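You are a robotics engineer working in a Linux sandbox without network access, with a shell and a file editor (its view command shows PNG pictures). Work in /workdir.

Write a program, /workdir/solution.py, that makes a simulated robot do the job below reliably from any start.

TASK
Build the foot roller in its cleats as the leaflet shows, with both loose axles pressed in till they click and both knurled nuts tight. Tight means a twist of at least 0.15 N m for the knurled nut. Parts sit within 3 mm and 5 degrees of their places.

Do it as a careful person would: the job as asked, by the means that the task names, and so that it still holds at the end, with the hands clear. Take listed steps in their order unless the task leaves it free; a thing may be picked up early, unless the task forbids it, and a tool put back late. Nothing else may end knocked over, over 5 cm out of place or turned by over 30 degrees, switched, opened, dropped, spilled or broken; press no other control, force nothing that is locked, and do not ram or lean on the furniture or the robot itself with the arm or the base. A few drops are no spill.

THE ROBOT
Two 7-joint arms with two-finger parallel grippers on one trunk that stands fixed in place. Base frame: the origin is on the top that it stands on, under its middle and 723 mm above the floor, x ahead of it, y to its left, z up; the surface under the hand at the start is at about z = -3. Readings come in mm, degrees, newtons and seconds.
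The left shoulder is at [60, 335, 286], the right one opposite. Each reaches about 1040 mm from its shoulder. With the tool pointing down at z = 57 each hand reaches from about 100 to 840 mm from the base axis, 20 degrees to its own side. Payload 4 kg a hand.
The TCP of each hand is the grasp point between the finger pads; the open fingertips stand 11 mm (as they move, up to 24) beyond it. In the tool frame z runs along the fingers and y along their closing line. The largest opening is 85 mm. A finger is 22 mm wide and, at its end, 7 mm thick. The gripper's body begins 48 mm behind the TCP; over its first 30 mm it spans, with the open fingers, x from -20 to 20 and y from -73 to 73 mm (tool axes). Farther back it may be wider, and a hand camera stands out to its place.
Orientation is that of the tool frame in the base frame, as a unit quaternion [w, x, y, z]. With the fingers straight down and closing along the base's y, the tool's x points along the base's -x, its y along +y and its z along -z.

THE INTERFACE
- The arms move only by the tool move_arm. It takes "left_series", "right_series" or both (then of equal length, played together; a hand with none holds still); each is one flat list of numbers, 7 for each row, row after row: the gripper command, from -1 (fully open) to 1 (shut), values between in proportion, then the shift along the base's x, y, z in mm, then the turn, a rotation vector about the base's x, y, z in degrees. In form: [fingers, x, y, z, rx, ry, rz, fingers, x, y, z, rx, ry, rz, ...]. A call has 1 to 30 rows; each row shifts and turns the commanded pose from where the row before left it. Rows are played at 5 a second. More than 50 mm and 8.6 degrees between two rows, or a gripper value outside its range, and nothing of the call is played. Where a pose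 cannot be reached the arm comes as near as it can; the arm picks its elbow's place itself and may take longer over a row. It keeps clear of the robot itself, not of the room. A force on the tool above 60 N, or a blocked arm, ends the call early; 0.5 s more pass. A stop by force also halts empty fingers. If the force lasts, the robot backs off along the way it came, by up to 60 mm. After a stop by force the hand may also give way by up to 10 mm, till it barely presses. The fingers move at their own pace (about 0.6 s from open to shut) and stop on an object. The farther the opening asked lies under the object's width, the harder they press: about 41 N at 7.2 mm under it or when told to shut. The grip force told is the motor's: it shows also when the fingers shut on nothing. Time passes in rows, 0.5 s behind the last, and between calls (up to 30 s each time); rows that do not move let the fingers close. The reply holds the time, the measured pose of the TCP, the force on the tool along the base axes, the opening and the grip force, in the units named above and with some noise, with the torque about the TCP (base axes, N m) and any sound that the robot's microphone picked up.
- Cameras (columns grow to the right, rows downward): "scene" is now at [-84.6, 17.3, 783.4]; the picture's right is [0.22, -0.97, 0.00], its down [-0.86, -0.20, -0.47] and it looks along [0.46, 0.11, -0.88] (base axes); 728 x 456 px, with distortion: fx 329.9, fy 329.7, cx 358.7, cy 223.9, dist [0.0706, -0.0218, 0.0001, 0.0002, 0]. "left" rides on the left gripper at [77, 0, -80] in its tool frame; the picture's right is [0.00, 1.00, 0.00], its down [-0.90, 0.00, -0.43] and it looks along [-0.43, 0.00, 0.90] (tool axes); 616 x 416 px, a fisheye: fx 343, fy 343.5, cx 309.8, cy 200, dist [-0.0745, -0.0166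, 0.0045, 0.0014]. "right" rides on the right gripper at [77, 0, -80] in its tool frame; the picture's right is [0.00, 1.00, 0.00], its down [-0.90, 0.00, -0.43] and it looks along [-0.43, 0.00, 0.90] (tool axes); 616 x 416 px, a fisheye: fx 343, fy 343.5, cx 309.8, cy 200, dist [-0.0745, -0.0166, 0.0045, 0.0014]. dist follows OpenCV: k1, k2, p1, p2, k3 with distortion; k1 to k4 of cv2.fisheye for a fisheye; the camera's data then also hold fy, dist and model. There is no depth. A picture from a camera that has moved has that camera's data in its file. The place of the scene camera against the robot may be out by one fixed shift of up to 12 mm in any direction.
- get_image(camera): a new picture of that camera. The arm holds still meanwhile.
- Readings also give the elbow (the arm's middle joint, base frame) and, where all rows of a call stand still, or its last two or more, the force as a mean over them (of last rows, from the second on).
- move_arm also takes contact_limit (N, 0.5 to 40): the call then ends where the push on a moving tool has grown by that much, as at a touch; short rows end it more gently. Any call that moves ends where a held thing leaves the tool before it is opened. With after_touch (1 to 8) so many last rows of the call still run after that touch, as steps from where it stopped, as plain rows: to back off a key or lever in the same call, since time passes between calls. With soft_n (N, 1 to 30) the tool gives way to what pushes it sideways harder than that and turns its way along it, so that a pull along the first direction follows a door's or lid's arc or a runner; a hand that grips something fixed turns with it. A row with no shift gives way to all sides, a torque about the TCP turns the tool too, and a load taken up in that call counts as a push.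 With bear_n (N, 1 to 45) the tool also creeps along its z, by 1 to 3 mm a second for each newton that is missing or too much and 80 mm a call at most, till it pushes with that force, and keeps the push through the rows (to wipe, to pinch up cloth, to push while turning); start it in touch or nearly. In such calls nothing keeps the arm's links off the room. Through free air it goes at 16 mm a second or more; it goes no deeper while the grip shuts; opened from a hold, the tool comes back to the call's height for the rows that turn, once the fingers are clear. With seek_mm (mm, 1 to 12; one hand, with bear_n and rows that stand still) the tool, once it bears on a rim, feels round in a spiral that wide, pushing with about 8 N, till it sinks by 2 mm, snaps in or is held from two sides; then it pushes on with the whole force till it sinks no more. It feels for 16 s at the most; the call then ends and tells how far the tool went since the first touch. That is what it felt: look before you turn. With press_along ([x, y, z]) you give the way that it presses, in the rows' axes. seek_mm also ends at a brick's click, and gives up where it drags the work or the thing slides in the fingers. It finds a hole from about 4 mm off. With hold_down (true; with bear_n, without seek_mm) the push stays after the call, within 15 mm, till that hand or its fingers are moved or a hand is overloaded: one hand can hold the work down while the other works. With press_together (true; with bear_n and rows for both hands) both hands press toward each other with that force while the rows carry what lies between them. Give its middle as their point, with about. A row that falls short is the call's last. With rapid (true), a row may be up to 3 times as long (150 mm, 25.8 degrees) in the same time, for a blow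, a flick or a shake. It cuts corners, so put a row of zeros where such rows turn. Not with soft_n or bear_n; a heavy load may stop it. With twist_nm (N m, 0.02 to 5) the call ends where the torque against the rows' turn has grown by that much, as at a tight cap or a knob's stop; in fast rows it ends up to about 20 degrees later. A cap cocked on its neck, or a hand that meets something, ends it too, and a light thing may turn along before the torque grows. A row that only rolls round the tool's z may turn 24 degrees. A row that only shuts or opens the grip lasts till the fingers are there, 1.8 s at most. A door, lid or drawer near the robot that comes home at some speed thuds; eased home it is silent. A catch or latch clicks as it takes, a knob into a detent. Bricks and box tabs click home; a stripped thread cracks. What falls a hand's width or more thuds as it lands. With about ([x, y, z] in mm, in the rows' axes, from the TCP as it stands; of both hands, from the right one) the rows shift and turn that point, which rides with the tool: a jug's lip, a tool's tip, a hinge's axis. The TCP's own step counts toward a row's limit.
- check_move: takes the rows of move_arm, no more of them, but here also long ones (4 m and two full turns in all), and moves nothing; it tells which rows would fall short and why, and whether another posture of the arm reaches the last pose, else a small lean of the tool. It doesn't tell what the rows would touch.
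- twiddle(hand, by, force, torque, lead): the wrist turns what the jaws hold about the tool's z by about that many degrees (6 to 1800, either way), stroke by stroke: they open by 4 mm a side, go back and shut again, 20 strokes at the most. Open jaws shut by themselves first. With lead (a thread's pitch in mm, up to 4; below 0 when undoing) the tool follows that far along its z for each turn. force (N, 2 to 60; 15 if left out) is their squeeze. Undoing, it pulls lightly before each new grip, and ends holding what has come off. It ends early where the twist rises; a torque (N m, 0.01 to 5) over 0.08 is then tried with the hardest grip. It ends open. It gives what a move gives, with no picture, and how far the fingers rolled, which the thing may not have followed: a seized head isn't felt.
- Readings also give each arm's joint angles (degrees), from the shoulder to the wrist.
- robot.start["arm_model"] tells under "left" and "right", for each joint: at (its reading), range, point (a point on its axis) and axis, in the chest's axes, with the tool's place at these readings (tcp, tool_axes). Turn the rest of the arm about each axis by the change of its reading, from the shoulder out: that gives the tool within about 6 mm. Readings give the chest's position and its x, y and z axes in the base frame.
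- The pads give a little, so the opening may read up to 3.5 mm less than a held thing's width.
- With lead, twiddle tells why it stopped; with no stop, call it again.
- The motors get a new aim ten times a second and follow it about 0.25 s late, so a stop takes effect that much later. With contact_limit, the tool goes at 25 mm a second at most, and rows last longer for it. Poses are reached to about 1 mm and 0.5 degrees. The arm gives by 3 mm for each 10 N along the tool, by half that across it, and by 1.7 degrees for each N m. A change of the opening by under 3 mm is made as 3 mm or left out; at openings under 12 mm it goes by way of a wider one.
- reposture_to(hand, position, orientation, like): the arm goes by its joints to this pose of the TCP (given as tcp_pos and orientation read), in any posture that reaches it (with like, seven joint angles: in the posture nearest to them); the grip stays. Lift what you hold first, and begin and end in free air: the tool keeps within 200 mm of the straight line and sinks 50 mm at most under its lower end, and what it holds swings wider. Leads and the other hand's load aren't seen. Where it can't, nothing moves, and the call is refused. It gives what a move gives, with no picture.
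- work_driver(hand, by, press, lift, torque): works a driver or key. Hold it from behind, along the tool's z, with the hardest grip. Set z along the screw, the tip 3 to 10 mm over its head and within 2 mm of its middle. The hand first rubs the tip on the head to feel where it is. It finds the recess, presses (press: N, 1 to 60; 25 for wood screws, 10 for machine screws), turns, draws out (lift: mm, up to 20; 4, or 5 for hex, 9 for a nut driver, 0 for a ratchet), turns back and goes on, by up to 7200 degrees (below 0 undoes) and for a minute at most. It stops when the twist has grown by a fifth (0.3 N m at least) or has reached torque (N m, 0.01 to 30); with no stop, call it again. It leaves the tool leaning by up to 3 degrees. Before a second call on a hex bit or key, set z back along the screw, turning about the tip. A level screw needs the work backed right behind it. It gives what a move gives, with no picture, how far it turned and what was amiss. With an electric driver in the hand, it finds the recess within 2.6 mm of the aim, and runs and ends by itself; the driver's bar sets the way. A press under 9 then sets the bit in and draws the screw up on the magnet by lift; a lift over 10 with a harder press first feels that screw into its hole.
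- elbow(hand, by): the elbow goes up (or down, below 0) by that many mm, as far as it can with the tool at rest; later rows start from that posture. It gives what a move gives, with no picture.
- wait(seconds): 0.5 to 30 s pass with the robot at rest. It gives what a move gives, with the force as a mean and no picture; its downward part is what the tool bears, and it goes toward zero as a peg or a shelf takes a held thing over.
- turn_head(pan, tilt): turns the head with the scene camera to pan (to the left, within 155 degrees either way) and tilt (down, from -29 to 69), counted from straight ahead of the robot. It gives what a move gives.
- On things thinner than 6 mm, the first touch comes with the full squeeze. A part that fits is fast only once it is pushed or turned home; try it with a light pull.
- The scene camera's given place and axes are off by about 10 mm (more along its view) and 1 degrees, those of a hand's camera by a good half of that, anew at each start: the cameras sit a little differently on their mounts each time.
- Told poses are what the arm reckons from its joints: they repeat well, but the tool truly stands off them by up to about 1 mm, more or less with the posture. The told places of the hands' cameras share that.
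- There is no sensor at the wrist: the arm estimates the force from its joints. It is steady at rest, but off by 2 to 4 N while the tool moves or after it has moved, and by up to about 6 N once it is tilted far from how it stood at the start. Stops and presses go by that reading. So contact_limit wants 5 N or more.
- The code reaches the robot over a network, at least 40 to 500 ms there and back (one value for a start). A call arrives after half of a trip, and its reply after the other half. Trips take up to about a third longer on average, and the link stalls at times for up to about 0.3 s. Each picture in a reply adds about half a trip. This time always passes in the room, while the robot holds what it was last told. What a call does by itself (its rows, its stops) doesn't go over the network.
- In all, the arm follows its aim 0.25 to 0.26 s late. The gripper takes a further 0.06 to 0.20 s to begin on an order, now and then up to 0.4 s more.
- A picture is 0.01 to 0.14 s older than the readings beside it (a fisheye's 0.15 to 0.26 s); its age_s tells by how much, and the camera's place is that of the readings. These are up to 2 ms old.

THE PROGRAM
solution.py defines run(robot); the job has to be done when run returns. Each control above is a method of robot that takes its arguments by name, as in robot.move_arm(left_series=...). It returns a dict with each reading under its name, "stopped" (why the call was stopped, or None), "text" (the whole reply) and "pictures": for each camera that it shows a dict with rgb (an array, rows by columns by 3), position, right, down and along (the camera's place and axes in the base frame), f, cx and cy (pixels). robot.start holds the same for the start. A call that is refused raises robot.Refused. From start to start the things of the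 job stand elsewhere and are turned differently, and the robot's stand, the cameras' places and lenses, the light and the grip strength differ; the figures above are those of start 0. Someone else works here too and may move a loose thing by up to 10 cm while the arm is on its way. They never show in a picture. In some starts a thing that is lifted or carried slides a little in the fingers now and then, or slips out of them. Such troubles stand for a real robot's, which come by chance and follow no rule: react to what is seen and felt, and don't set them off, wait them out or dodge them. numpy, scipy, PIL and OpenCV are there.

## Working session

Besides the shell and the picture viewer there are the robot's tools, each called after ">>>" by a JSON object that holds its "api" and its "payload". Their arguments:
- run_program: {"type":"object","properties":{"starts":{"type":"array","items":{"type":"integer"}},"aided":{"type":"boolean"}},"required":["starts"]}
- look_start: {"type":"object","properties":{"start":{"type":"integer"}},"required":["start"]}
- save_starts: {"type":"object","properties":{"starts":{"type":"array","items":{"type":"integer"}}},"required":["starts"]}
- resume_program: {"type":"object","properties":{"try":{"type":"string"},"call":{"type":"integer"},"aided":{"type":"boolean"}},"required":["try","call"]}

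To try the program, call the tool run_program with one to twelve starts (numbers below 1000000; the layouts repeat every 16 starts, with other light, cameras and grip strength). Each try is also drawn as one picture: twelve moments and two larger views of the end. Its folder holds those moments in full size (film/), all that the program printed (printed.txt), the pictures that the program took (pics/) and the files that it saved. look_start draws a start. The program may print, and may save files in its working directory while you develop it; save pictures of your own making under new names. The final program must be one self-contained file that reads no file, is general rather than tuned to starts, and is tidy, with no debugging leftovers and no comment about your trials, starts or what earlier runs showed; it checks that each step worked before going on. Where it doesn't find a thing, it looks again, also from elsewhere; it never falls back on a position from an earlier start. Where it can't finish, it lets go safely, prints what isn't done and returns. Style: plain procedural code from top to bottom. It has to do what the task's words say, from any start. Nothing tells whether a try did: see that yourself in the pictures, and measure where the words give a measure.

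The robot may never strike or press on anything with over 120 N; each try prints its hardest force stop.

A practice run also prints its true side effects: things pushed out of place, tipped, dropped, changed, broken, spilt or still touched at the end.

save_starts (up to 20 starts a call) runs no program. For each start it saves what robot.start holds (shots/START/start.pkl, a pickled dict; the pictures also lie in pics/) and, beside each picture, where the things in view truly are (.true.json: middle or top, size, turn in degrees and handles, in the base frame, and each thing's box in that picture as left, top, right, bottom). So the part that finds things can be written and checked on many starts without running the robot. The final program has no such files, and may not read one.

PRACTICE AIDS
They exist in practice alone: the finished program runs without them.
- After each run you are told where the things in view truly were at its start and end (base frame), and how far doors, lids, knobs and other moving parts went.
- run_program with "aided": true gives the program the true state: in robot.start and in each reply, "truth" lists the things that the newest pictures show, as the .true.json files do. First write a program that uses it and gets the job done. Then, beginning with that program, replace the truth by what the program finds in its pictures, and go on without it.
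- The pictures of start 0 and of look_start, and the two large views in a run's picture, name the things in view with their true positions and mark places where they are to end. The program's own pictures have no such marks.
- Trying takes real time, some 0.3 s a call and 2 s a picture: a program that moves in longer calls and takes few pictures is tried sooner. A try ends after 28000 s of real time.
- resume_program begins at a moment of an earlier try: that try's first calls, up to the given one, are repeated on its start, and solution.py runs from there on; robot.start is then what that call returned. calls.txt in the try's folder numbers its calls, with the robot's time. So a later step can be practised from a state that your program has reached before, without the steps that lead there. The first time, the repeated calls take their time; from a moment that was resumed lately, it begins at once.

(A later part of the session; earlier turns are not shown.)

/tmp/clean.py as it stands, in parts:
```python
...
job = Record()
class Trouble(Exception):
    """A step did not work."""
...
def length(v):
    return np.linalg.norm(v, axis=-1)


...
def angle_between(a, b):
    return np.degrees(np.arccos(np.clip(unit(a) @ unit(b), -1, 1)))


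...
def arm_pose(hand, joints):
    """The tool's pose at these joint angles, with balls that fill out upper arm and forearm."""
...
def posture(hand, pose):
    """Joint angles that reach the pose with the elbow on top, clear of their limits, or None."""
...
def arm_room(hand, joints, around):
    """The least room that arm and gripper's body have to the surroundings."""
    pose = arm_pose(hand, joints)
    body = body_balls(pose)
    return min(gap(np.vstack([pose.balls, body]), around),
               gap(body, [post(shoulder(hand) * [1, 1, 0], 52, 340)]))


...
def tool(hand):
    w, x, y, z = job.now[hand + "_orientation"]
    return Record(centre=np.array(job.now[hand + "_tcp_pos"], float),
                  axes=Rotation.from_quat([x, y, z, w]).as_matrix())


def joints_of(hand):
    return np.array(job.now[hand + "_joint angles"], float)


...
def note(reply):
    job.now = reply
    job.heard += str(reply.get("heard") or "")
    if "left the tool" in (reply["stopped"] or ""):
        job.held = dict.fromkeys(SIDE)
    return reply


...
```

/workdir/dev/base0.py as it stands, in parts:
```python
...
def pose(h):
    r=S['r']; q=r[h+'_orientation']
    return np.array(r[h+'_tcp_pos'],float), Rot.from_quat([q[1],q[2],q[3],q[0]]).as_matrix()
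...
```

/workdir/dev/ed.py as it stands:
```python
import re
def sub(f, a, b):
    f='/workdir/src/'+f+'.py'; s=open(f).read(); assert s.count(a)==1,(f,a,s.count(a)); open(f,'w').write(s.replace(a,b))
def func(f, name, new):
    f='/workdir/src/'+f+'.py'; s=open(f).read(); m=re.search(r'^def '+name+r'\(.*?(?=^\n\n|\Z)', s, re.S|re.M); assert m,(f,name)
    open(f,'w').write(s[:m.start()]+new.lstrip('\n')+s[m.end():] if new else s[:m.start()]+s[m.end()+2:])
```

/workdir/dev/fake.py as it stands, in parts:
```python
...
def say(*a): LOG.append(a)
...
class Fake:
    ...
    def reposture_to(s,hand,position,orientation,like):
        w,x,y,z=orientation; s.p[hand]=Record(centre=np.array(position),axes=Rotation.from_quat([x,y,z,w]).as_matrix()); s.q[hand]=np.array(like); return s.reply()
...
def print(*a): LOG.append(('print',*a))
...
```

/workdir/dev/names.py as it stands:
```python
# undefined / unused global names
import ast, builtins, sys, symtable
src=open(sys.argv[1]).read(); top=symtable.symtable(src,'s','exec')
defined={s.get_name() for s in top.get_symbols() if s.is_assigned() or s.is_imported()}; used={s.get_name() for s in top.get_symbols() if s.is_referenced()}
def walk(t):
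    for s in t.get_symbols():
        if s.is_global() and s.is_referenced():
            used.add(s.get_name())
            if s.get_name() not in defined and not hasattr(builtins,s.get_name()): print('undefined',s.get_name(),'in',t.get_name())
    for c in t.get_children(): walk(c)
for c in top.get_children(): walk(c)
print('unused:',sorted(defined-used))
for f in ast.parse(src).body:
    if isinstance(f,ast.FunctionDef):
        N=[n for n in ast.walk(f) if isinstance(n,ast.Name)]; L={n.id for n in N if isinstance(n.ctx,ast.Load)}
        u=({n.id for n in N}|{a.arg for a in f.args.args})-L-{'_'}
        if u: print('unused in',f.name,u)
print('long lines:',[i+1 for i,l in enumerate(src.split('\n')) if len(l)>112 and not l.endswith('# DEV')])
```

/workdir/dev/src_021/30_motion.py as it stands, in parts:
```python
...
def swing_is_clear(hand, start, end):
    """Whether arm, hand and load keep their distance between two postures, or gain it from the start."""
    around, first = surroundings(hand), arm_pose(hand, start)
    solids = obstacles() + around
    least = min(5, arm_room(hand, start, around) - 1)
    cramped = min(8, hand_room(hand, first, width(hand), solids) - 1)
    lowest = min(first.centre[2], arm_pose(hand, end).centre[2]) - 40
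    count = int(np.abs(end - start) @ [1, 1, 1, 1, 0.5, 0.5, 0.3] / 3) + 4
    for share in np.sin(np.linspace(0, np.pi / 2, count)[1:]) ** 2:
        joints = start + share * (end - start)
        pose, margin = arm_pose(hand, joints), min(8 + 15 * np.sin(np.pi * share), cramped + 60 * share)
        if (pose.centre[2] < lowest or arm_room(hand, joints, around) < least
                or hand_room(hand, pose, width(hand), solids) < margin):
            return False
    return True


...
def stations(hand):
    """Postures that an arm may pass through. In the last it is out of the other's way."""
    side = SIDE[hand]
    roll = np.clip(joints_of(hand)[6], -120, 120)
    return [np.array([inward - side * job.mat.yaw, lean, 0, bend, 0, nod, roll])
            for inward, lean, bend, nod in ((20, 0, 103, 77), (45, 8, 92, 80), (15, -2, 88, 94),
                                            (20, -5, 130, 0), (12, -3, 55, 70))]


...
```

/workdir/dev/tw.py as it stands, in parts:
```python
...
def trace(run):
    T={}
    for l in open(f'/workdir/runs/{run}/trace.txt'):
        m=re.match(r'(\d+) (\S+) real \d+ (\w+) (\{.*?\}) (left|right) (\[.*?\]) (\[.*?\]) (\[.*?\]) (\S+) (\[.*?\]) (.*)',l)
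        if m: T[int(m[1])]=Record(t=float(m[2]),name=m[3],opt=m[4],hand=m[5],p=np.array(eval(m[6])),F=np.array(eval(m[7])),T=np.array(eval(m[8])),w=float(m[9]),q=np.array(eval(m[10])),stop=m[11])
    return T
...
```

```bash
cd /workdir && echo '{}' > dev/conf.json && cat > /tmp/e.py <<'E'
exec(open('/workdir/dev/ed.py').read())
func('30_motion','swing','''
def reposture(hand, pose, joints):
    """Goes by the joints to the pose, in the given posture. False if the robot refuses."""
    x, y, z, w = Rotation.from_matrix(pose.axes).as_quat().tolist()
    try:
        stopped = note(job.robot.reposture_to(hand=hand, position=pose.centre.tolist(),
                                              orientation=[w, x, y, z], like=joints.tolist()))["stopped"]
    except job.robot.Refused:
        say("   refused", hand, joints_of(hand), joints)  # DEV
        return False
    job.aim[hand] = tool(hand) if stopped else pose
    if stopped:
        raise Trouble(f"the {hand} arm was stopped ({stopped})")
    return True


def swing(hand, goal, joints):
    """Goes by the joints to the goal. False if the robot refuses even a short stage of the way.

    The robot keeps to short ways and tilts a load only so far at a time, so it goes in stages.
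    """
    way = np.linspace(joints_of(hand), joints, 25)
    poses = [arm_pose(hand, between) for between in way[:-1]] + [goal]
    tilt, done = 180 if job.held[hand] is None else 42, 0
    while done < 24:
        stage = next((i for i in range(done, 23) if length(poses[i].centre - poses[done].centre) > 400
                      or angle_between(poses[i].axes[2], poses[done].axes[2]) > tilt), 24)
        while not reposture(hand, poses[stage], way[stage]):
            stage = (done + stage) // 2
            if stage == done:
                return False
        done = stage
    return True


def is_singular(joints):
    """Whether two pairs of joints are nearly in line, so that the arm cannot tell the force on its tool."""
    return np.hypot(joints[5], min(abs(joints[1]), abs(abs(joints[4]) - 90))) < 14
''')
sub('30_motion','''        if (pose.centre[2] < lowest or arm_room(hand, joints, around) < least
''','''        if is_singular(joints) and not (is_singular(start) or is_singular(end)):
            return False
        if (pose.centre[2] < lowest or arm_room(hand, joints, around) < least
''')
sub('30_motion','(20, -5, 130, 0), (12, -3, 55, 70))]','(20, -20, 128, 0), (0, 20, 100, 0), (12, -3, 55, 70))]')
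E
python3 /tmp/e.py; cat dev/fake.py dev/t_plan.py dev/t_mc.py; python3 - <<'E'
import re,glob,numpy as np
# force readings at the end of swings, by nearness to singular postures
R=[]
for f in glob.glob('/workdir/runs/02[012]*/trace.txt'):
    last={}
    for l in open(f):
        m=re.match(r'(\d+) (\S+) real \d+ (\w+) (\{.*?\}) (left|right) (\[.*?\]) (\[.*?\]) (\[.*?\]) (\S+) (\[.*?\]) (.*)',l)
        if not m: continue
        q=np.array(eval(m[10]))
        if m[3]=='reposture_to' and m[5] in last:
            W=np.linspace(last[m[5]],q,40); a=np.hypot(W[:,1],W[:,5]).min(); b=np.hypot(abs(W[:,4])-90,W[:,5]).min()
            if min(a,b)<22: R.append((round(a),round(b),f[14:25],m[1],m[7],m[11][:40]))
        last[m[5]]=q
for r in sorted(R,key=lambda r:min(r[:2])): print(*r)
E
```

```text
# a robot that does exactly what it is told, for trying the planner offline
exec(open('/workdir/dev/lab.py').read())
import copy
from collections import Counter
LOG=[]
def say(*a): LOG.append(a)
def log(*a): pass
full=checkpoint=log
_DEV.conf={}; _DEV.calls=0; _DEV.t=0
class Fake:
    class Refused(Exception): pass
    def __init__(s):
        s.q={h:stations(h)[-1] for h in SIDE}; s.p={h:arm_pose(h,s.q[h]) for h in SIDE}; s.w=dict.fromkeys(SIDE,85.); s.breadth=0
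    def reply(s):
        r={'stopped':None,'clock':0}
        for h in SIDE:
            x,y,z,w=Rotation.from_matrix(s.p[h].axes).as_quat()
            r.update({h+'_tcp_pos':s.p[h].centre,h+'_orientation':[w,x,y,z],h+'_joint angles':s.q[h],h+'_grip_width':s.w[h],h+'_wrist_force':[0,0,0],h+'_finger_force':50})
        return r
    def move_arm(s,**k):
        h='left' if 'left_series' in k else 'right'
        for row in np.reshape(k[h+'_series'],(-1,7)):
            s.p[h]=Record(centre=s.p[h].centre+row[1:4],axes=turn_matrix(row[4:])@s.p[h].axes); s.w[h]=(1-row[0])/2*FULL_OPENING or s.breadth
        q=posture(h,s.p[h])
        if q is None: LOG.append(('limit',h,s.p[h].centre.round()))
        else: s.q[h]=q
        return s.reply()
    def reposture_to(s,hand,position,orientation,like):
        w,x,y,z=orientation; s.p[hand]=Record(centre=np.array(position),axes=Rotation.from_quat([x,y,z,w]).as_matrix()); s.q[hand]=np.array(like); return s.reply()
def look_closely(grip):
    if width(grip.hand)>grip.opening+3: set_fingers(grip.hand,grip.opening)
    travel(grip.hand,grip.over); set_fingers(grip.hand,grip.opening); job.robot.breadth=grip.breadth; return grip.part
def mischief(fit): return lambda hand,step,home: move(hand,shifted(home,max(lead_in(step)-90,0)*UP))
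def survey(shift):
    for hand in sorted(SIDE,key=job.parked.get):
        n=len(views_of_half(hand,shift))
        if n<6: LOG.append(('views',hand,n))
def look(hand): return 1
def look_on_work(): pass
def fresh(run,old=False):
    first_state(run); job.parts=job.parts if old else pickle.load(open(f'/workdir/dev/parts/{run}.pkl','rb')); upgrade(); job.robot=Fake(); job.now=job.robot.reply(); job.aim={h:tool(h) for h in SIDE}; job.parked=dict.fromkeys(SIDE,True); job.faults=[]; LOG.clear()
_print=print
def print(*a): LOG.append(('print',*a))
def summary(): return [(a[0].strip(),*a[1:2]) if 'shift' in a[0] else a[1:] if a[0]=='print' else a for a in LOG if a[0].strip() in ('shift','print','limit','views')]
def stage(run,k):
    fresh([r for r in RUNS if r.endswith('start%d'%run)][0])
    for s in job.steps[:k]:
        tick_off(s); job.parts.pop(min((i for i,p in enumerate(job.parts) if p.kind==s.kind),key=lambda i:length(job.parts[i].centre-job.base.centre)))
    del job.steps[1:]; job.parts=[p for p in job.parts if p.kind!=job.steps[0].kind]
def sg(g): return g.hand[0],round(wrap(heading(g.pose.axes[:,0])+180-job.mat.yaw)),round(angle_between(g.pose.axes[:,0],UP)-90),round(getattr(g,'then',0)),g.offset.round().tolist(),round(float(g.room),1)
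_travel=travel
def travel(hand,goal):
    q0=joints_of(hand); p0=tool(hand)
    try: return _travel(hand,goal)
    except Trouble:
        _print('   STUCK',hand,'held',job.held[hand] is not None)
        for q in (joints_of(hand),posture(hand,goal)):
            p=arm_pose(hand,q); O=obstacles()+surroundings(hand); G=[hand_room(hand,p,width(hand),[o]) for o in O]; i=int(np.argmin(G))
            _print('     ',p.centre.round(),q.round(),'room',round(arm_room(hand,q,surroundings(hand))),round(G[i],1),i,O[i].kind,'w',round(width(hand)),[swing_is_clear(hand,s,q) for s in stations(hand)])
        raise
exec(open('/workdir/dev/fake.py').read())
for run in RUNS[int(sys.argv[1])::2]:
    fresh(run); t=time.time(); H=Counter((s.kind,*hands_for(s)) for s in job.steps if len(hands_for(s))<2); S=[float(seat(h,s,UP*20).stroke) for s in job.steps[-2:] for h in SIDE]
    build(); withdraw(); _print(run,len(job.steps),round(time.time()-t),dict(H),S if min(S)<287 else '',summary(),flush=True)
# t_mc.py seed kind where count : random poses through the planner
exec(open('/workdir/dev/fake.py').read())
rng=np.random.default_rng(int(sys.argv[1])); ATTEMPTS=2
for spec in sys.argv[2:]:
  kind,where,N=spec.split(':'); C=Counter(); n=0; T=0
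  while n<int(N):
    run=rng.choice(RUNS); fresh(run)
    k=rng.choice([i for i,s in enumerate(job.steps) if s.kind==kind])
    for s in job.steps[:k]:
        tick_off(s); job.parts.pop(min((i for i,p in enumerate(job.parts) if p.kind==s.kind),key=lambda i:length(job.parts[i].centre-job.base.centre)))
    del job.steps[1:]; p=job.parts.pop(rng.choice([i for i,p in enumerate(job.parts) if p.kind==kind]))
    for q in job.parts:
        if q.kind==kind: q.kind='x'
    for _ in range(200):
        if where=='frame': c=from_frame(job.base,[rng.uniform(-140,140)*(0.5 if kind=='cheek' else 1),rng.uniform(-1,1)*(95 if kind in OFF_MIDDLE else 65),0])
        elif where=='moved': c=p.centre+rng.uniform(40,100)*about_z(rng.uniform(0,360))[:,0]
        else: c=p.centre+rng.uniform()*(job.base.centre-p.centre)+rng.normal(0,25,3)
        if kind=='cheek': q=make_part(kind,[*c[:2],job.base.centre[2]],about_z(job.mat.yaw+rng.normal(0,5))[:,0])
        else:
            W=ways_to_rest(kind,c); W=W[1:7] if kind=='axle' else W; q=W[0] if rng.uniform()<0.35 and kind!='axle' else W[rng.integers(len(W))]
            if tilt_of(q)>85: q.axes=about_z(rng.uniform(0,360))@q.axes
            elif rng.uniform()<0.4: flip(q)
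        q.centre[2]+=0.01
        if gap(part_balls(q),obstacles())>-0.1 and gap(part_balls(q),obstacles()[2:])>0.7 and (kind!='cheek' or ground_level(c)>job.table): break
    else: continue
    job.parts.append(q); n+=1; t=time.time(); build(); T=max(T,time.time()-t); S=summary()
    C['fail' if job.steps else sum(a[0]=='shift' for a in S)]+=1
    if job.steps or any('Mishap' in a[0] for a in S):
        O=obstacles(q)[2:]; g=[gap(part_balls(q),[o]) for o in O]; i=int(np.argmin(g)); m=to_frame(job.mat,q.centre)
        _print('  FAIL' if job.steps else '  ok',run[9:],q.centre[:2].round(),'base',to_frame(job.base,q.centre)[:2].round(),'off mat',(np.abs(m[:2])-job.mat.half).max().round(),'t',round(angle_between(q.axes[:,2],UP)),'y',round(heading(q.axes[:,0 if kind=='cheek' else 2])-job.mat.yaw),'near',['leaf','post','post'][i] if i<3 else O[i].kind,round(g[i]),{a[0][8:22] for a in S if 'Mishap' in a[0]},flush=True)
  _print(spec,dict(C),round(T),flush=True)
3 41 022_start29 280 [-1.1, 5.2, -0.3] None
3 61 022_start29 289 [-1.1, 15.6, -1.2] None
3 49 021_start10 272 [-0.1, -0.9, 1.0] None
3 41 021_start13 243 [1.1, -0.6, -0.4] None
4 82 022_start29 290 [-1.6, 14.8, -5.4] stopped (left hand): the force on the to
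4 64 021_start10 281 [-0.7, -1.8, -1.5] None
4 67 021_start10 282 [-0.7, -2.4, -1.3] None
4 82 022_start26 661 [-4.0, -4.1, -0.3] None
4 86 022_start25 45 [1.4, -0.9, -0.7] None
4 89 021_start7/ 501 [1.0, -1.3, 0.5] None
4 86 022_start31 45 [2.3, -1.8, 0.4] None
5 88 022_start29 279 [-5.8, 4.0, 0.0] None
5 89 022_start29 293 [-2.9, 6.7, -0.5] None
5 88 021_start10 271 [-1.4, -0.7, -1.4] None
5 86 022_start25 44 [-1.0, -0.9, -0.8] None
5 89 021_start13 242 [0.4, -0.4, -1.9] None
5 89 021_start7/ 502 [0.7, -2.2, -0.1] None
5 86 022_start31 44 [3.7, -1.7, -0.7] None
11 58 021_start13 252 [-0.1, 0.7, -0.4] None
54 12 020_start7/ 426 [1.8, -0.6, -0.2] None
50 13 020_start7/ 418 [0.4, 2.1, 0.7] None
47 13 021_start7/ 365 [1.6, 0.9, 3.2] None
50 14 020_start9/ 356 [0.9, -2.0, 2.0] None
50 14 021_start7/ 357 [0.5, 1.4, 1.3] None
15 90 022_start29 295 [-4.4, 4.0, -0.3] None
15 87 022_start26 663 [0.2, 0.5, -0.2] None
52 15 021_start7/ 350 [0.5, 0.4, 2.3] None
38 17 020_start9/ 342 [1.5, -0.2, 4.2] None
47 17 020_start7/ 436 [2.0, 0.5, 2.9] None
18 31 020_start11 374 [-0.9, -1.1, 3.5] None
18 89 021_start7/ 500 [0.8, 0.3, 0.2] None
19 41 022_start29 288 [-3.1, 4.5, -0.2] None
21 48 021_start10 280 [-0.8, -1.7, -1.1] None
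49 21 020_start7/ 431 [0.1, 1.0, 1.2] None
56 22 020_start9/ 350 [0.3, -1.1, 2.4] None
```

```bash
cd /workdir && ls src dev && wc -l src/* && cat dev/build.sh dev/final.sh && cat dev/conf.json
```

```text
dev:
base0.py
brief.sh
build.sh
case.py
conf.json
devtools.py
drops.py
ed.py
fake.py
final.sh
geo.py
kin0.py
l.sh
lab.py
mkparts.py
mont.py
names.py
nuts.py
parts
run_collect.py
seen.py
show.sh
slides.py
src_019
src_020
src_021
t_axle.py
t_hover.py
t_mc.py
t_none.py
t_nut2.py
t_nut3.py
t_nut4.py
t_nut5.py
t_plan.py
t_seen.py
tw.py
x1.py
x2.py
x_ref.py

src:
10_head.py
20_pictures.py
30_motion.py
40_mat.py
45_calib.py
50_parts.py
55_survey.py
60_grasp.py
70_build.py
  122 src/10_head.py
   77 src/20_pictures.py
  447 src/30_motion.py
   43 src/40_mat.py
   90 src/45_calib.py
  347 src/50_parts.py
  129 src/55_survey.py
  307 src/60_grasp.py
  300 src/70_build.py
 1862 total
#!/bin/bash
# development build with logging
cd /workdir
(cat src/10_head.py; echo "_CONF = $(cat dev/conf.json)  # DEV"; cat dev/devtools.py $(ls src/[2-9]*.py) $1) > solution.py; python3 -m py_compile solution.py
#!/bin/bash
# the clean build
cd /workdir
cat src/[1-9]*.py | grep -v "# DEV$" > ${1:-solution.py}; python3 -m py_compile ${1:-solution.py}; python3 dev/names.py ${1:-solution.py}; wc -l ${1:-solution.py}
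{}
```

```bash
cd /workdir && cat src/10_head.py src/30_motion.py
```

```text
"""Builds the foot roller in its cleats, in the order of the leaflet.

Lengths are in mm and angles in degrees, in the base frame unless told otherwise.
"""
from itertools import islice
from types import SimpleNamespace as Record

import cv2
import numpy as np
from scipy import ndimage
from scipy.optimize import least_squares
from scipy.spatial.transform import Rotation

UP = np.array([0.0, 0.0, 1.0])

# The robot.
SIDE = {"left": 1, "right": -1}
OTHER = {"left": "right", "right": "left"}
UPPER_ARM, FOREARM, HAND = 420.8, 314.3, 309.5
FULL_OPENING = 85.2
PALM = 47.0  # how far the gripper's body begins behind the TCP
GIVE = 0.5  # how far the arm's aim lies beyond the tool for each newton that it presses with
CAMERA_PLACE = np.array([77.0, 0.0, -80.0])  # in the tool frame

# The kit's proportions. The real sizes are these times job.scale, which is measured.
SIZES = {"fluted": (34, 27), "grooved": (35.4, 36), "nut": (25.6, 22), "axle": (12, 137),
         "cheek": (216, 48, 16)}
BORES = {"fluted": 14.5, "grooved": 14, "cheek": 13}
TAPERS = {"axle": (1.7, 5), "nut": (1.5, 3)}  # by how much the ends narrow, and over what length
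ROW = np.array([-1.5, -0.5, 0.5, 1.5]) * 52  # the axles' places along a cheek
CLEATS = np.array([(152, 68, 20), (238, 40, 20)])  # boxes round the two pairs, half sunk in the mat
MAT_THICKNESS, HOLE_DEPTH, STUD_HEIGHT = 14, 12, 134
THREAD_PITCH = 1.25
STROKE = 288.0  # how far the wrist turns a nut in one grip, where it has room
TIGHT = 0.25  # N m; well over what is asked for, since the arm only estimates the twist
ONE_WAY_UP = ("axle", "nut")
GRIP_DEPTH = {"axle": 65, "fluted": 17, "grooved": 19, "cheek": 12, "nut": 14}
LOOSE_HEIGHT = {"axle": 2, "nut": 7}  # over its place, before it is pressed or screwed home
OFF_MIDDLE = {"axle": (0, 40, -40), "cheek": (0, 45, -45, 70, -70, 92, -92)}  # where else to hold them
ATTEMPTS = 8  # at each step
CELL = 2.0  # the mesh of the maps that parts are sought in

# What the program has found out so far; run() fills it.
job = Record()


class Trouble(Exception):
    """A step did not work."""


# ------------------------------------------------------------------ geometry

def unit(v):
    v = np.asarray(v, float)
    return v / np.maximum(np.linalg.norm(v, axis=-1, keepdims=True), 1e-12)


def length(v):
    return np.linalg.norm(v, axis=-1)


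def wrap(angle, period=360.0):
    return (angle + period / 2) % period - period / 2


def heading(v):
    return np.degrees(np.arctan2(v[1], v[0]))


def angle_between(a, b):
    return np.degrees(np.arccos(np.clip(unit(a) @ unit(b), -1, 1)))


def about_z(angle):
    c, s = np.cos(np.radians(angle)), np.sin(np.radians(angle))
    return np.array([[c, -s, 0], [s, c, 0], [0, 0, 1]])


def about_y(angle):
    c, s = np.cos(np.radians(angle)), np.sin(np.radians(angle))
    return np.array([[c, 0, s], [0, 1, 0], [-s, 0, c]])


def turn_matrix(vector):
    return Rotation.from_rotvec(vector, degrees=True).as_matrix()


def turn_vector(matrix):
    return Rotation.from_matrix(matrix).as_rotvec(degrees=True)


def tool_axes(yaw, pitch=0.0):
    """Fingers down, then pitched about the closing line; pitch above 0 lowers the camera."""
    return about_z(yaw) @ about_y(180 - pitch)


def across(axis):
    """Two unit vectors square to the axis and to each other."""
    first = unit(np.cross(axis, np.eye(3)[np.argmin(np.abs(axis))]))
    return first, np.cross(axis, first)


def ring(axis, count):
    """Unit vectors spread evenly round the axis."""
    first, second = across(axis)
    angles = np.arange(count) * 2 * np.pi / count
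    return np.outer(np.cos(angles), first) + np.outer(np.sin(angles), second)


def grid(xs, ys, z=0.0):
    x, y = np.meshgrid(xs, ys, indexing="ij")
    return np.stack([x, y, np.full(x.shape, float(z))], axis=-1)


def from_frame(frame, points):
    return frame.centre + np.asarray(points, float) @ frame.axes.T


def to_frame(frame, points):
    return (np.asarray(points, float) - frame.centre) @ frame.axes


# ------------------------------------------------------------------ room to move

def box(centre, axes, half):
    return Record(centre=np.asarray(centre, float), axes=axes, half=np.asarray(half, float), kind=None)


def cylinder(centre, axis, radius, height):
    """Like a box, but half holds two numbers: the radius and half the height."""
    return box(centre, np.column_stack([*across(axis), axis]), [radius, height / 2])


def post(foot, radius, height):
    return cylinder(np.asarray(foot) + UP * height / 2, UP, radius, height)


def distance(solid, points):
    """How far the points lie outside a box or cylinder; below 0 inside it."""
    local = np.abs(to_frame(solid, points))
    if len(solid.half) == 2:
        local = np.stack([length(local[..., :2]), local[..., 2]], axis=-1)
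    beyond = local - solid.half
    return length(np.maximum(beyond, 0)) + np.minimum(beyond.max(axis=-1), 0)


def gap(balls, solids):
    """The least room between balls (rows of x, y, z, radius) and solids."""
    return min((np.min(distance(s, balls[:, :3]) - balls[:, 3]) for s in solids), default=1e3)


def fingertips(opening):
    """How far the fingertips stand beyond the TCP; they swing on links of 57 mm."""
    return np.sqrt(57**2 - (opening / 2 - 5.5) ** 2) - 32.7


def finger_balls(pose, opening):
    """Balls that fill out the fingers as they go from this opening to 14 mm less."""
    inner, tip = opening / 2, fingertips(max(opening - 14, 0))
    outline = [(inner + 3.5, tip - 3, 3.5, 8), (inner + 6.5, tip - 11, 6.5, 6),
               (inner + 6.5, tip - 20, 6.5, 6), (inner + 6.5, tip - 30, 6.5, 6),
               (inner + 8, tip - 46, 8, 8), (inner + 22, tip - 49, 9, 8),
               (inner / 2 + 46, -48, 10, 8), (64, -72, 10, 9), (25, -60, 14, 8)]
    balls = np.array([(x * wide, side * y, z, radius) for y, z, radius, wide in outline
                      for x in (-1, 0, 1) for side in (-1, 1)])
    return np.column_stack([from_frame(pose, balls[:, :3]), balls[:, 3]])


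def body_balls(pose):
    """Balls that fill out the gripper's body, its camera and the wrist behind them."""
    balls = np.array([(0, 0, -72, 25), (0, 0, -105, 40), (0, 0, -140, 40), (-42, 0, -95, 21),
                      (-42, 0, -118, 21), (84, 0, -100, 23), (55, 0, -112, 12),
                      (60, 25, -155, 32), (60, -25, -155, 32), (0, 0, -185, 44),
                      (0, 0, -230, 44), (0, 0, -270, 48)], float)
    return np.column_stack([from_frame(pose, balls[:, :3]), balls[:, 3]])


def part_balls(part):
    """Balls that fill out a part."""
    if part.kind == "cheek":
        radius = part.half[2]
        local = grid(np.linspace(-1, 1, 16), [-1, 0, 1]).reshape(-1, 3) * (part.half - radius)
    else:
        radius = 5.0
        local = np.vstack([(part.half[0] - radius) * ring(UP, 8) + level * (part.half[1] - radius) * UP
                           for level in np.linspace(-1, 1, 2 + int(part.half[1] / 7))])
    return np.column_stack([from_frame(part, local), np.full(len(local), radius)])


def carried(pose, held):
    """The part that is held so in the tool frame, in the base frame."""
    return Record(**{**vars(held), "centre": from_frame(pose, held.centre), "axes": pose.axes @ held.axes})


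def in_hand(pose, part):
    """The part in the tool frame."""
    return Record(**{**vars(part), "centre": to_frame(pose, part.centre), "axes": pose.axes.T @ part.axes})


def shoulder(hand):
    return np.array([60.0, 330.0 * SIDE[hand], 285.8])


def arm_pose(hand, joints):
    """The tool's pose at these joint angles, with balls that fill out upper arm and forearm."""
    side = SIDE[hand]
    axes = about_z(-side * joints[0]) @ about_y(joints[1])
    elbow = shoulder(hand) + UPPER_ARM * axes[:, 2]
    axes = axes @ about_z(side * joints[2]) @ about_y(joints[3])
    wrist = elbow + FOREARM * axes[:, 2]
    axes = axes @ about_z(side * joints[4]) @ about_y(joints[5]) @ about_z(side * joints[6] + 180)
    line = np.vstack([np.linspace(shoulder(hand), elbow, 8)[2:], np.linspace(elbow, wrist, 6)])
    return Record(centre=wrist + HAND * axes[:, 2], axes=axes,
                  balls=np.column_stack([line, np.full(len(line), 56.0)]))


def posture(hand, pose):
    """Joint angles that reach the pose with the elbow on top, clear of their limits, or None."""
    reach = pose.centre - HAND * pose.axes[:, 2] - shoulder(hand)
    cosine = (reach @ reach - UPPER_ARM**2 - FOREARM**2) / (2 * UPPER_ARM * FOREARM)
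    bend = np.degrees(np.arccos(np.clip(cosine, -1, 1)))
    if not 18 < bend < 141 or length(reach[:2]) < 110 or abs(heading(reach)) > 110:
        return None
    lean = angle_between(reach, UP) - heading([UPPER_ARM + FOREARM * cosine,
                                               FOREARM * np.sqrt(1 - cosine**2)])
    rest = (about_z(heading(reach)) @ about_y(lean + bend)).T @ pose.axes @ about_z(180)
    swivel = wrap(heading(rest[:, 2]), 180)
    rest = about_z(-swivel) @ rest
    nod = heading([rest[2, 2], rest[0, 2]])
    roll = heading((about_y(-nod) @ rest)[:, 0])
    if abs(nod) > 112 or abs(roll) > 165 or (abs(nod) < 14 and abs(swivel) > 12):
        return None
    side = SIDE[hand]
    return np.array([-side * heading(reach), lean, 0, bend, side * swivel, nod, side * roll])


def surroundings(hand):
    """The walls round the table, the leaflet, the head's stand and the other arm."""
    mat = job.mat
    deep, wide = mat.half
    solids = [box(from_frame(mat, [0, side * (wide + 305), 0]), mat.axes, [2000, 100, 2000])
              for side in (-1, 1)]
    solids.append(box(from_frame(mat, [deep + 310, 0, 0]), mat.axes, [100, 2000, 2000]))
    solids += [job.leaflet, post([15, 0, 0], 70, 300), post([-110, 0, 0], 110, 850),
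               post(shoulder(OTHER[hand]) * [1, 1, 0], 52, 400)]
    other = arm_pose(OTHER[hand], joints_of(OTHER[hand]))
    line = [*other.balls[[0, 5, 11], :3], other.centre + 25 * other.axes[:, 2]]
    for start, end, radius in zip(line, line[1:], (56, 56, 90)):
        solids.append(cylinder((start + end) / 2, unit(end - start), radius, length(end - start) + 50))
    return solids


def arm_room(hand, joints, around):
    """The least room that arm and gripper's body have to the surroundings."""
    pose = arm_pose(hand, joints)
    body = body_balls(pose)
    return min(gap(np.vstack([pose.balls, body]), around),
               gap(body, [post(shoulder(hand) * [1, 1, 0], 52, 340)]))


def hand_room(hand, pose, opening, solids):
    """The least room that the gripper, and what it carries, has to the solids."""
    balls = [finger_balls(pose, opening), body_balls(pose)]
    if job.held[hand] is not None:
        balls.append(part_balls(carried(pose, job.held[hand])))
    return gap(np.vstack(balls), solids)


def mat_solid():
    return box(job.mat.centre - 50 * UP, job.mat.axes, [*job.mat.half, 50])


def others_than(part):
    return [other for other in job.parts if other.identity is not part.identity]


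def obstacles(but=None):
    """The table, the mat and all that stands on them."""
    solids = [box([400, 0, job.table - 100], np.eye(3), [3000, 3000, 100]), mat_solid(), job.leaflet]
    solids += [post(shoulder(hand) * [1, 1, 0], 50, 340) for hand in SIDE]
    return solids + job.fixed + job.sockets + (job.parts if but is None else others_than(but))


# ------------------------------------------------------------------ moving

def tool(hand):
    w, x, y, z = job.now[hand + "_orientation"]
    return Record(centre=np.array(job.now[hand + "_tcp_pos"], float),
                  axes=Rotation.from_quat([x, y, z, w]).as_matrix())


def joints_of(hand):
    return np.array(job.now[hand + "_joint angles"], float)


def width(hand):
    return job.now[hand + "_grip_width"]


def shifted(pose, by):
    return Record(centre=pose.centre + by, axes=pose.axes)


def turned(pose, angle):
    return Record(centre=pose.centre, axes=about_z(angle) @ pose.axes)


def at_height(pose, z):
    return shifted(pose, UP * (z - pose.centre[2]))


def note(reply):
    job.now = reply
    job.heard += str(reply.get("heard") or "")
    if "left the tool" in (reply["stopped"] or ""):
        job.held = dict.fromkeys(SIDE)
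    log(reply)  # DEV
    return reply


def play(hand, rows, **options):
    """Plays rows of shift and turn with the present grip. Returns why it stopped early, or None."""
    grip = 1 - 2 * job.opening[hand] / FULL_OPENING
    for first in range(0, len(rows), 30):
        series = [float(number) for row in rows[first:first + 30] for number in (grip, *row)]
        stopped = note(job.robot.move_arm(**{hand + "_series": series}, **options))["stopped"]
        if stopped:
            return stopped
    return None


def move(hand, goal, step=45.0, rest=0, **options):
    """Goes straight to the goal, easing in and out. Returns why it stopped early, or None."""
    start = job.aim[hand]
    way = np.concatenate([goal.centre - start.centre, turn_vector(goal.axes @ start.axes.T)])
    need = max(length(way[:3]) / step, length(way[3:]) / 8.0)
    shares = np.ones(max(int(np.ceil(need)), 1))
    if need > 0.4 and step > 10:
        shares = np.array([0.4, *np.ones(max(int(np.ceil(need - 1.2)), 0)), 0.6, 0.2])
    stopped = play(hand, np.outer([*shares / shares.sum(), *[0] * rest], way), **options)
    if stopped and "contact_limit" in options:
        job.aim[hand] = shifted(goal, unit(way[:3]) * (unit(way[:3]) @ (tool(hand).centre - goal.centre)))
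    else:
        job.aim[hand] = tool(hand) if stopped else goal
    return stopped


def press(hand, force, rows, **options):
    """Presses straight down with this force for so many rows, and eases off again."""
    stopped = move(hand, job.aim[hand], rest=rows, bear_n=force, **options)
    if not stopped:
        job.aim[hand] = shifted(tool(hand), -GIVE * job.now[hand + "_wrist_force"][2] * UP)
        move(hand, tool(hand), 8)


def go(hand, goal):
    """A straight move through free air, made good once if it ends off the mark."""
    for tolerance in (1.6, 6):
        stopped = move(hand, goal)
        if stopped:
            raise Trouble(f"the {hand} hand was stopped ({stopped})")
        here = tool(hand)
        if max(length(here.centre - goal.centre), 2 * length(turn_vector(here.axes.T @ goal.axes))) < tolerance:
            return
        say("   off the mark", here.centre - goal.centre, turn_vector(here.axes.T @ goal.axes))  # DEV
        job.aim[hand] = here
    raise Trouble(f"the {hand} hand does not get where it was sent")


def set_fingers(hand, opening):
    job.opening[hand] = min(opening, FULL_OPENING)
    move(hand, job.aim[hand], rest=1)
    return width(hand)


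def reposture(hand, pose, joints):
    """Goes by the joints to the pose, in the given posture. False if the robot refuses."""
    x, y, z, w = Rotation.from_matrix(pose.axes).as_quat().tolist()
    try:
        stopped = note(job.robot.reposture_to(hand=hand, position=pose.centre.tolist(),
                                              orientation=[w, x, y, z], like=joints.tolist()))["stopped"]
    except job.robot.Refused:
        say("   refused", hand, joints_of(hand), joints)  # DEV
        return False
    job.aim[hand] = tool(hand) if stopped else pose
    if stopped:
        raise Trouble(f"the {hand} arm was stopped ({stopped})")
    return True


def swing(hand, goal, joints):
    """Goes by the joints to the goal. False if the robot refuses even a short stage of the way.

    The robot keeps to short ways and tilts a load only so far at a time, so it goes in stages.
    """
    way = np.linspace(joints_of(hand), joints, 25)
    poses = [arm_pose(hand, between) for between in way[:-1]] + [goal]
    tilt, done = 180 if job.held[hand] is None else 42, 0
    while done < 24:
        stage = next((i for i in range(done, 23) if length(poses[i].centre - poses[done].centre) > 400
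                      or angle_between(poses[i].axes[2], poses[done].axes[2]) > tilt), 24)
        while not reposture(hand, poses[stage], way[stage]):
            stage = (done + stage) // 2
            if stage == done:
                return False
        done = stage
    return True


def is_singular(joints):
    """Whether two pairs of joints are nearly in line, so that the arm cannot tell the force on its tool."""
    return np.hypot(joints[5], min(abs(joints[1]), abs(abs(joints[4]) - 90))) < 14


def swing_is_clear(hand, start, end):
    """Whether arm, hand and load keep their distance between two postures, or gain it from the start."""
    around, first = surroundings(hand), arm_pose(hand, start)
    solids = obstacles() + around
    least = min(5, arm_room(hand, start, around) - 1)
    cramped = min(8, hand_room(hand, first, width(hand), solids) - 1)
    lowest = min(first.centre[2], arm_pose(hand, end).centre[2]) - 40
    count = int(np.abs(end - start) @ [1, 1, 1, 1, 0.5, 0.5, 0.3] / 3) + 4
    for share in np.sin(np.linspace(0, np.pi / 2, count)[1:]) ** 2:
        joints = start + share * (end - start)
        pose, margin = arm_pose(hand, joints), min(8 + 15 * np.sin(np.pi * share), cramped + 60 * share)
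        if is_singular(joints) and not (is_singular(start) or is_singular(end)):
            return False
        if (pose.centre[2] < lowest or arm_room(hand, joints, around) < least
                or hand_room(hand, pose, width(hand), solids) < margin):
            return False
    return True


def line_is_clear(hand, start, end, margin, elbow_room=5):
    """Whether the arm can follow a straight line, with this much room round hand and load."""
    around, solids = surroundings(hand), obstacles()
    shift, turn = end.centre - start.centre, turn_vector(end.axes @ start.axes.T)
    before = None
    for share in np.linspace(0, 1, int(length(shift) / 18 + length(turn) / 8) + 2)[1:]:
        pose = Record(centre=start.centre + share * shift, axes=turn_matrix(share * turn) @ start.axes)
        joints = posture(hand, pose)
        if (joints is None or (before is not None and np.abs(joints - before).max() > 45)
                or arm_room(hand, joints, around) < elbow_room
                or hand_room(hand, pose, width(hand), solids + around) < margin):
            return False
        before = joints
    return True


def stations(hand):
    """Postures that an arm may pass through. In the last it is out of the other's way."""
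    side = SIDE[hand]
    roll = np.clip(joints_of(hand)[6], -120, 120)
    return [np.array([inward - side * job.mat.yaw, lean, 0, bend, 0, nod, roll])
            for inward, lean, bend, nod in ((20, 0, 103, 77), (45, 8, 92, 80), (15, -2, 88, 94),
                                            (20, -20, 128, 0), (0, 20, 100, 0), (12, -3, 55, 70))]


def swing_to(hand, goal, joints):
    """Swings to the goal, if need be by way of stations and raised postures. False if no way is clear."""
    start = joints_of(hand)
    spare = [np.array([*station[:6], roll]) for station in stations(hand)
             for roll in (start[6] / 2 + joints[6] / 2, start[6], joints[6])]
    spare += [end + [0, -lean, 0, bend, 0, 0, 0] for end in (start, joints)
              for lean, bend in ((25, 0), (50, -30), (12, 0), (12, 10), (8, -10))
              if 10 < end[3] + bend < 143 and end[1] - lean > -20]
    routes = [[start]]
    for route in routes:
        if swing_is_clear(hand, route[-1], joints):
            return all(swing(hand, arm_pose(hand, via), via) for via in route[1:]) and swing(hand, goal, joints)
        clear = [swing_is_clear(hand, route[-1], via) for via in spare]
        routes += [route + [via] for via, is_clear in zip(spare, clear) if is_clear]
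        spare = [via for via, is_clear in zip(spare, clear) if not is_clear]
    return False


def rise(hand, z):
    """Lifts the hand straight up toward the height z, as far as it can go."""
    start = job.aim[hand]
    for height in np.arange(z, start.centre[2] + 10, -30):
        if line_is_clear(hand, start, at_height(start, height), -2):
            return go(hand, at_height(start, height))


def park(hand):
    """Puts the arm up out of the other's way."""
    if job.parked[hand]:
        return
    joints = stations(hand)[-1]
    if not swing_to(hand, arm_pose(hand, joints), joints):
        rise(hand, 360)
        if not swing_to(hand, arm_pose(hand, joints), joints):
            raise Trouble(f"the {hand} arm has no clear way up")
    job.parked[hand] = True


def reaches(hand, pose):
    """Whether the arm can hold the tool at this pose, once the other arm is out of the way."""
    joints = posture(hand, pose)
    if joints is None:
        return False
    return arm_room(hand, joints, surroundings(hand)[:-3] + [post(shoulder(OTHER[hand]), 60, 470)]) > 10


def can_stand(hand, pose, opening, margin=10):
    return reaches(hand, pose) and hand_room(hand, pose, opening, obstacles()) > margin


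def travel(hand, goal):
    """Takes the hand through free air to the goal, over what is in the way.

    It goes straight only where the elbow, which then picks its own place, has room to spare.
    """
    park(OTHER[hand])
    job.parked[hand] = False
    joints = posture(hand, goal)
    if joints is None:
        raise Trouble(f"the {hand} hand cannot reach there")
    start, now = job.aim[hand], joints_of(hand)
    if (np.abs(joints - now)[[1, 3, 4, 5, 6]].max() < 35 and abs(now[2]) < 10
            and length(goal.centre - start.centre) < 220 and line_is_clear(hand, start, goal, 9, 50)):
        return go(hand, goal)
    for height in (0, 280, 400):
        rise(hand, height)
        over = at_height(goal, max(height, goal.centre[2]))
        while over.centre[2] > goal.centre[2] and not (posture(hand, over) is not None
                                                       and line_is_clear(hand, over, goal, 4)):
            over = at_height(goal, max(over.centre[2] - 30, goal.centre[2]))
        if swing_to(hand, over, posture(hand, over)):
            return go(hand, goal) if over.centre[2] > goal.centre[2] else None
    raise Trouble(f"the {hand} hand has no clear way there")


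def look(camera):
    """A new picture, with a hand camera's pose set right once its mount is known."""
    view = make_view(job.robot.get_image(camera=camera)["pictures"][camera])
    view.camera = camera
    if camera in SIDE:
        view.opening = width(camera)
        view.tool = tool(camera)
    keep(view)  # DEV
    return remounted(view, job.mount[camera]) if camera in job.mount else view


def remounted(view, mount):
    """The view with its camera shifted (mount[:3]) and turned (mount[3:]) in its own axes."""
    return Record(**{**vars(view), "centre": from_frame(view, mount[:3]),
                     "axes": view.axes @ turn_matrix(mount[3:])})


def camera_pose(place, yaw, pitch):
    """The tool's pose that has the hand camera at this place."""
    axes = tool_axes(yaw, pitch)
    return Record(centre=place - axes @ CAMERA_PLACE, axes=axes)


def look_from(hand, poses):
    """A picture from the first of the poses that the hand can get to, or None."""
    for pose in poses:
        if can_stand(hand, pose, width(hand), 15):
            try:
                travel(hand, pose)
            except Trouble:
                continue
            move(hand, pose)
            return look(hand)
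    return None
```

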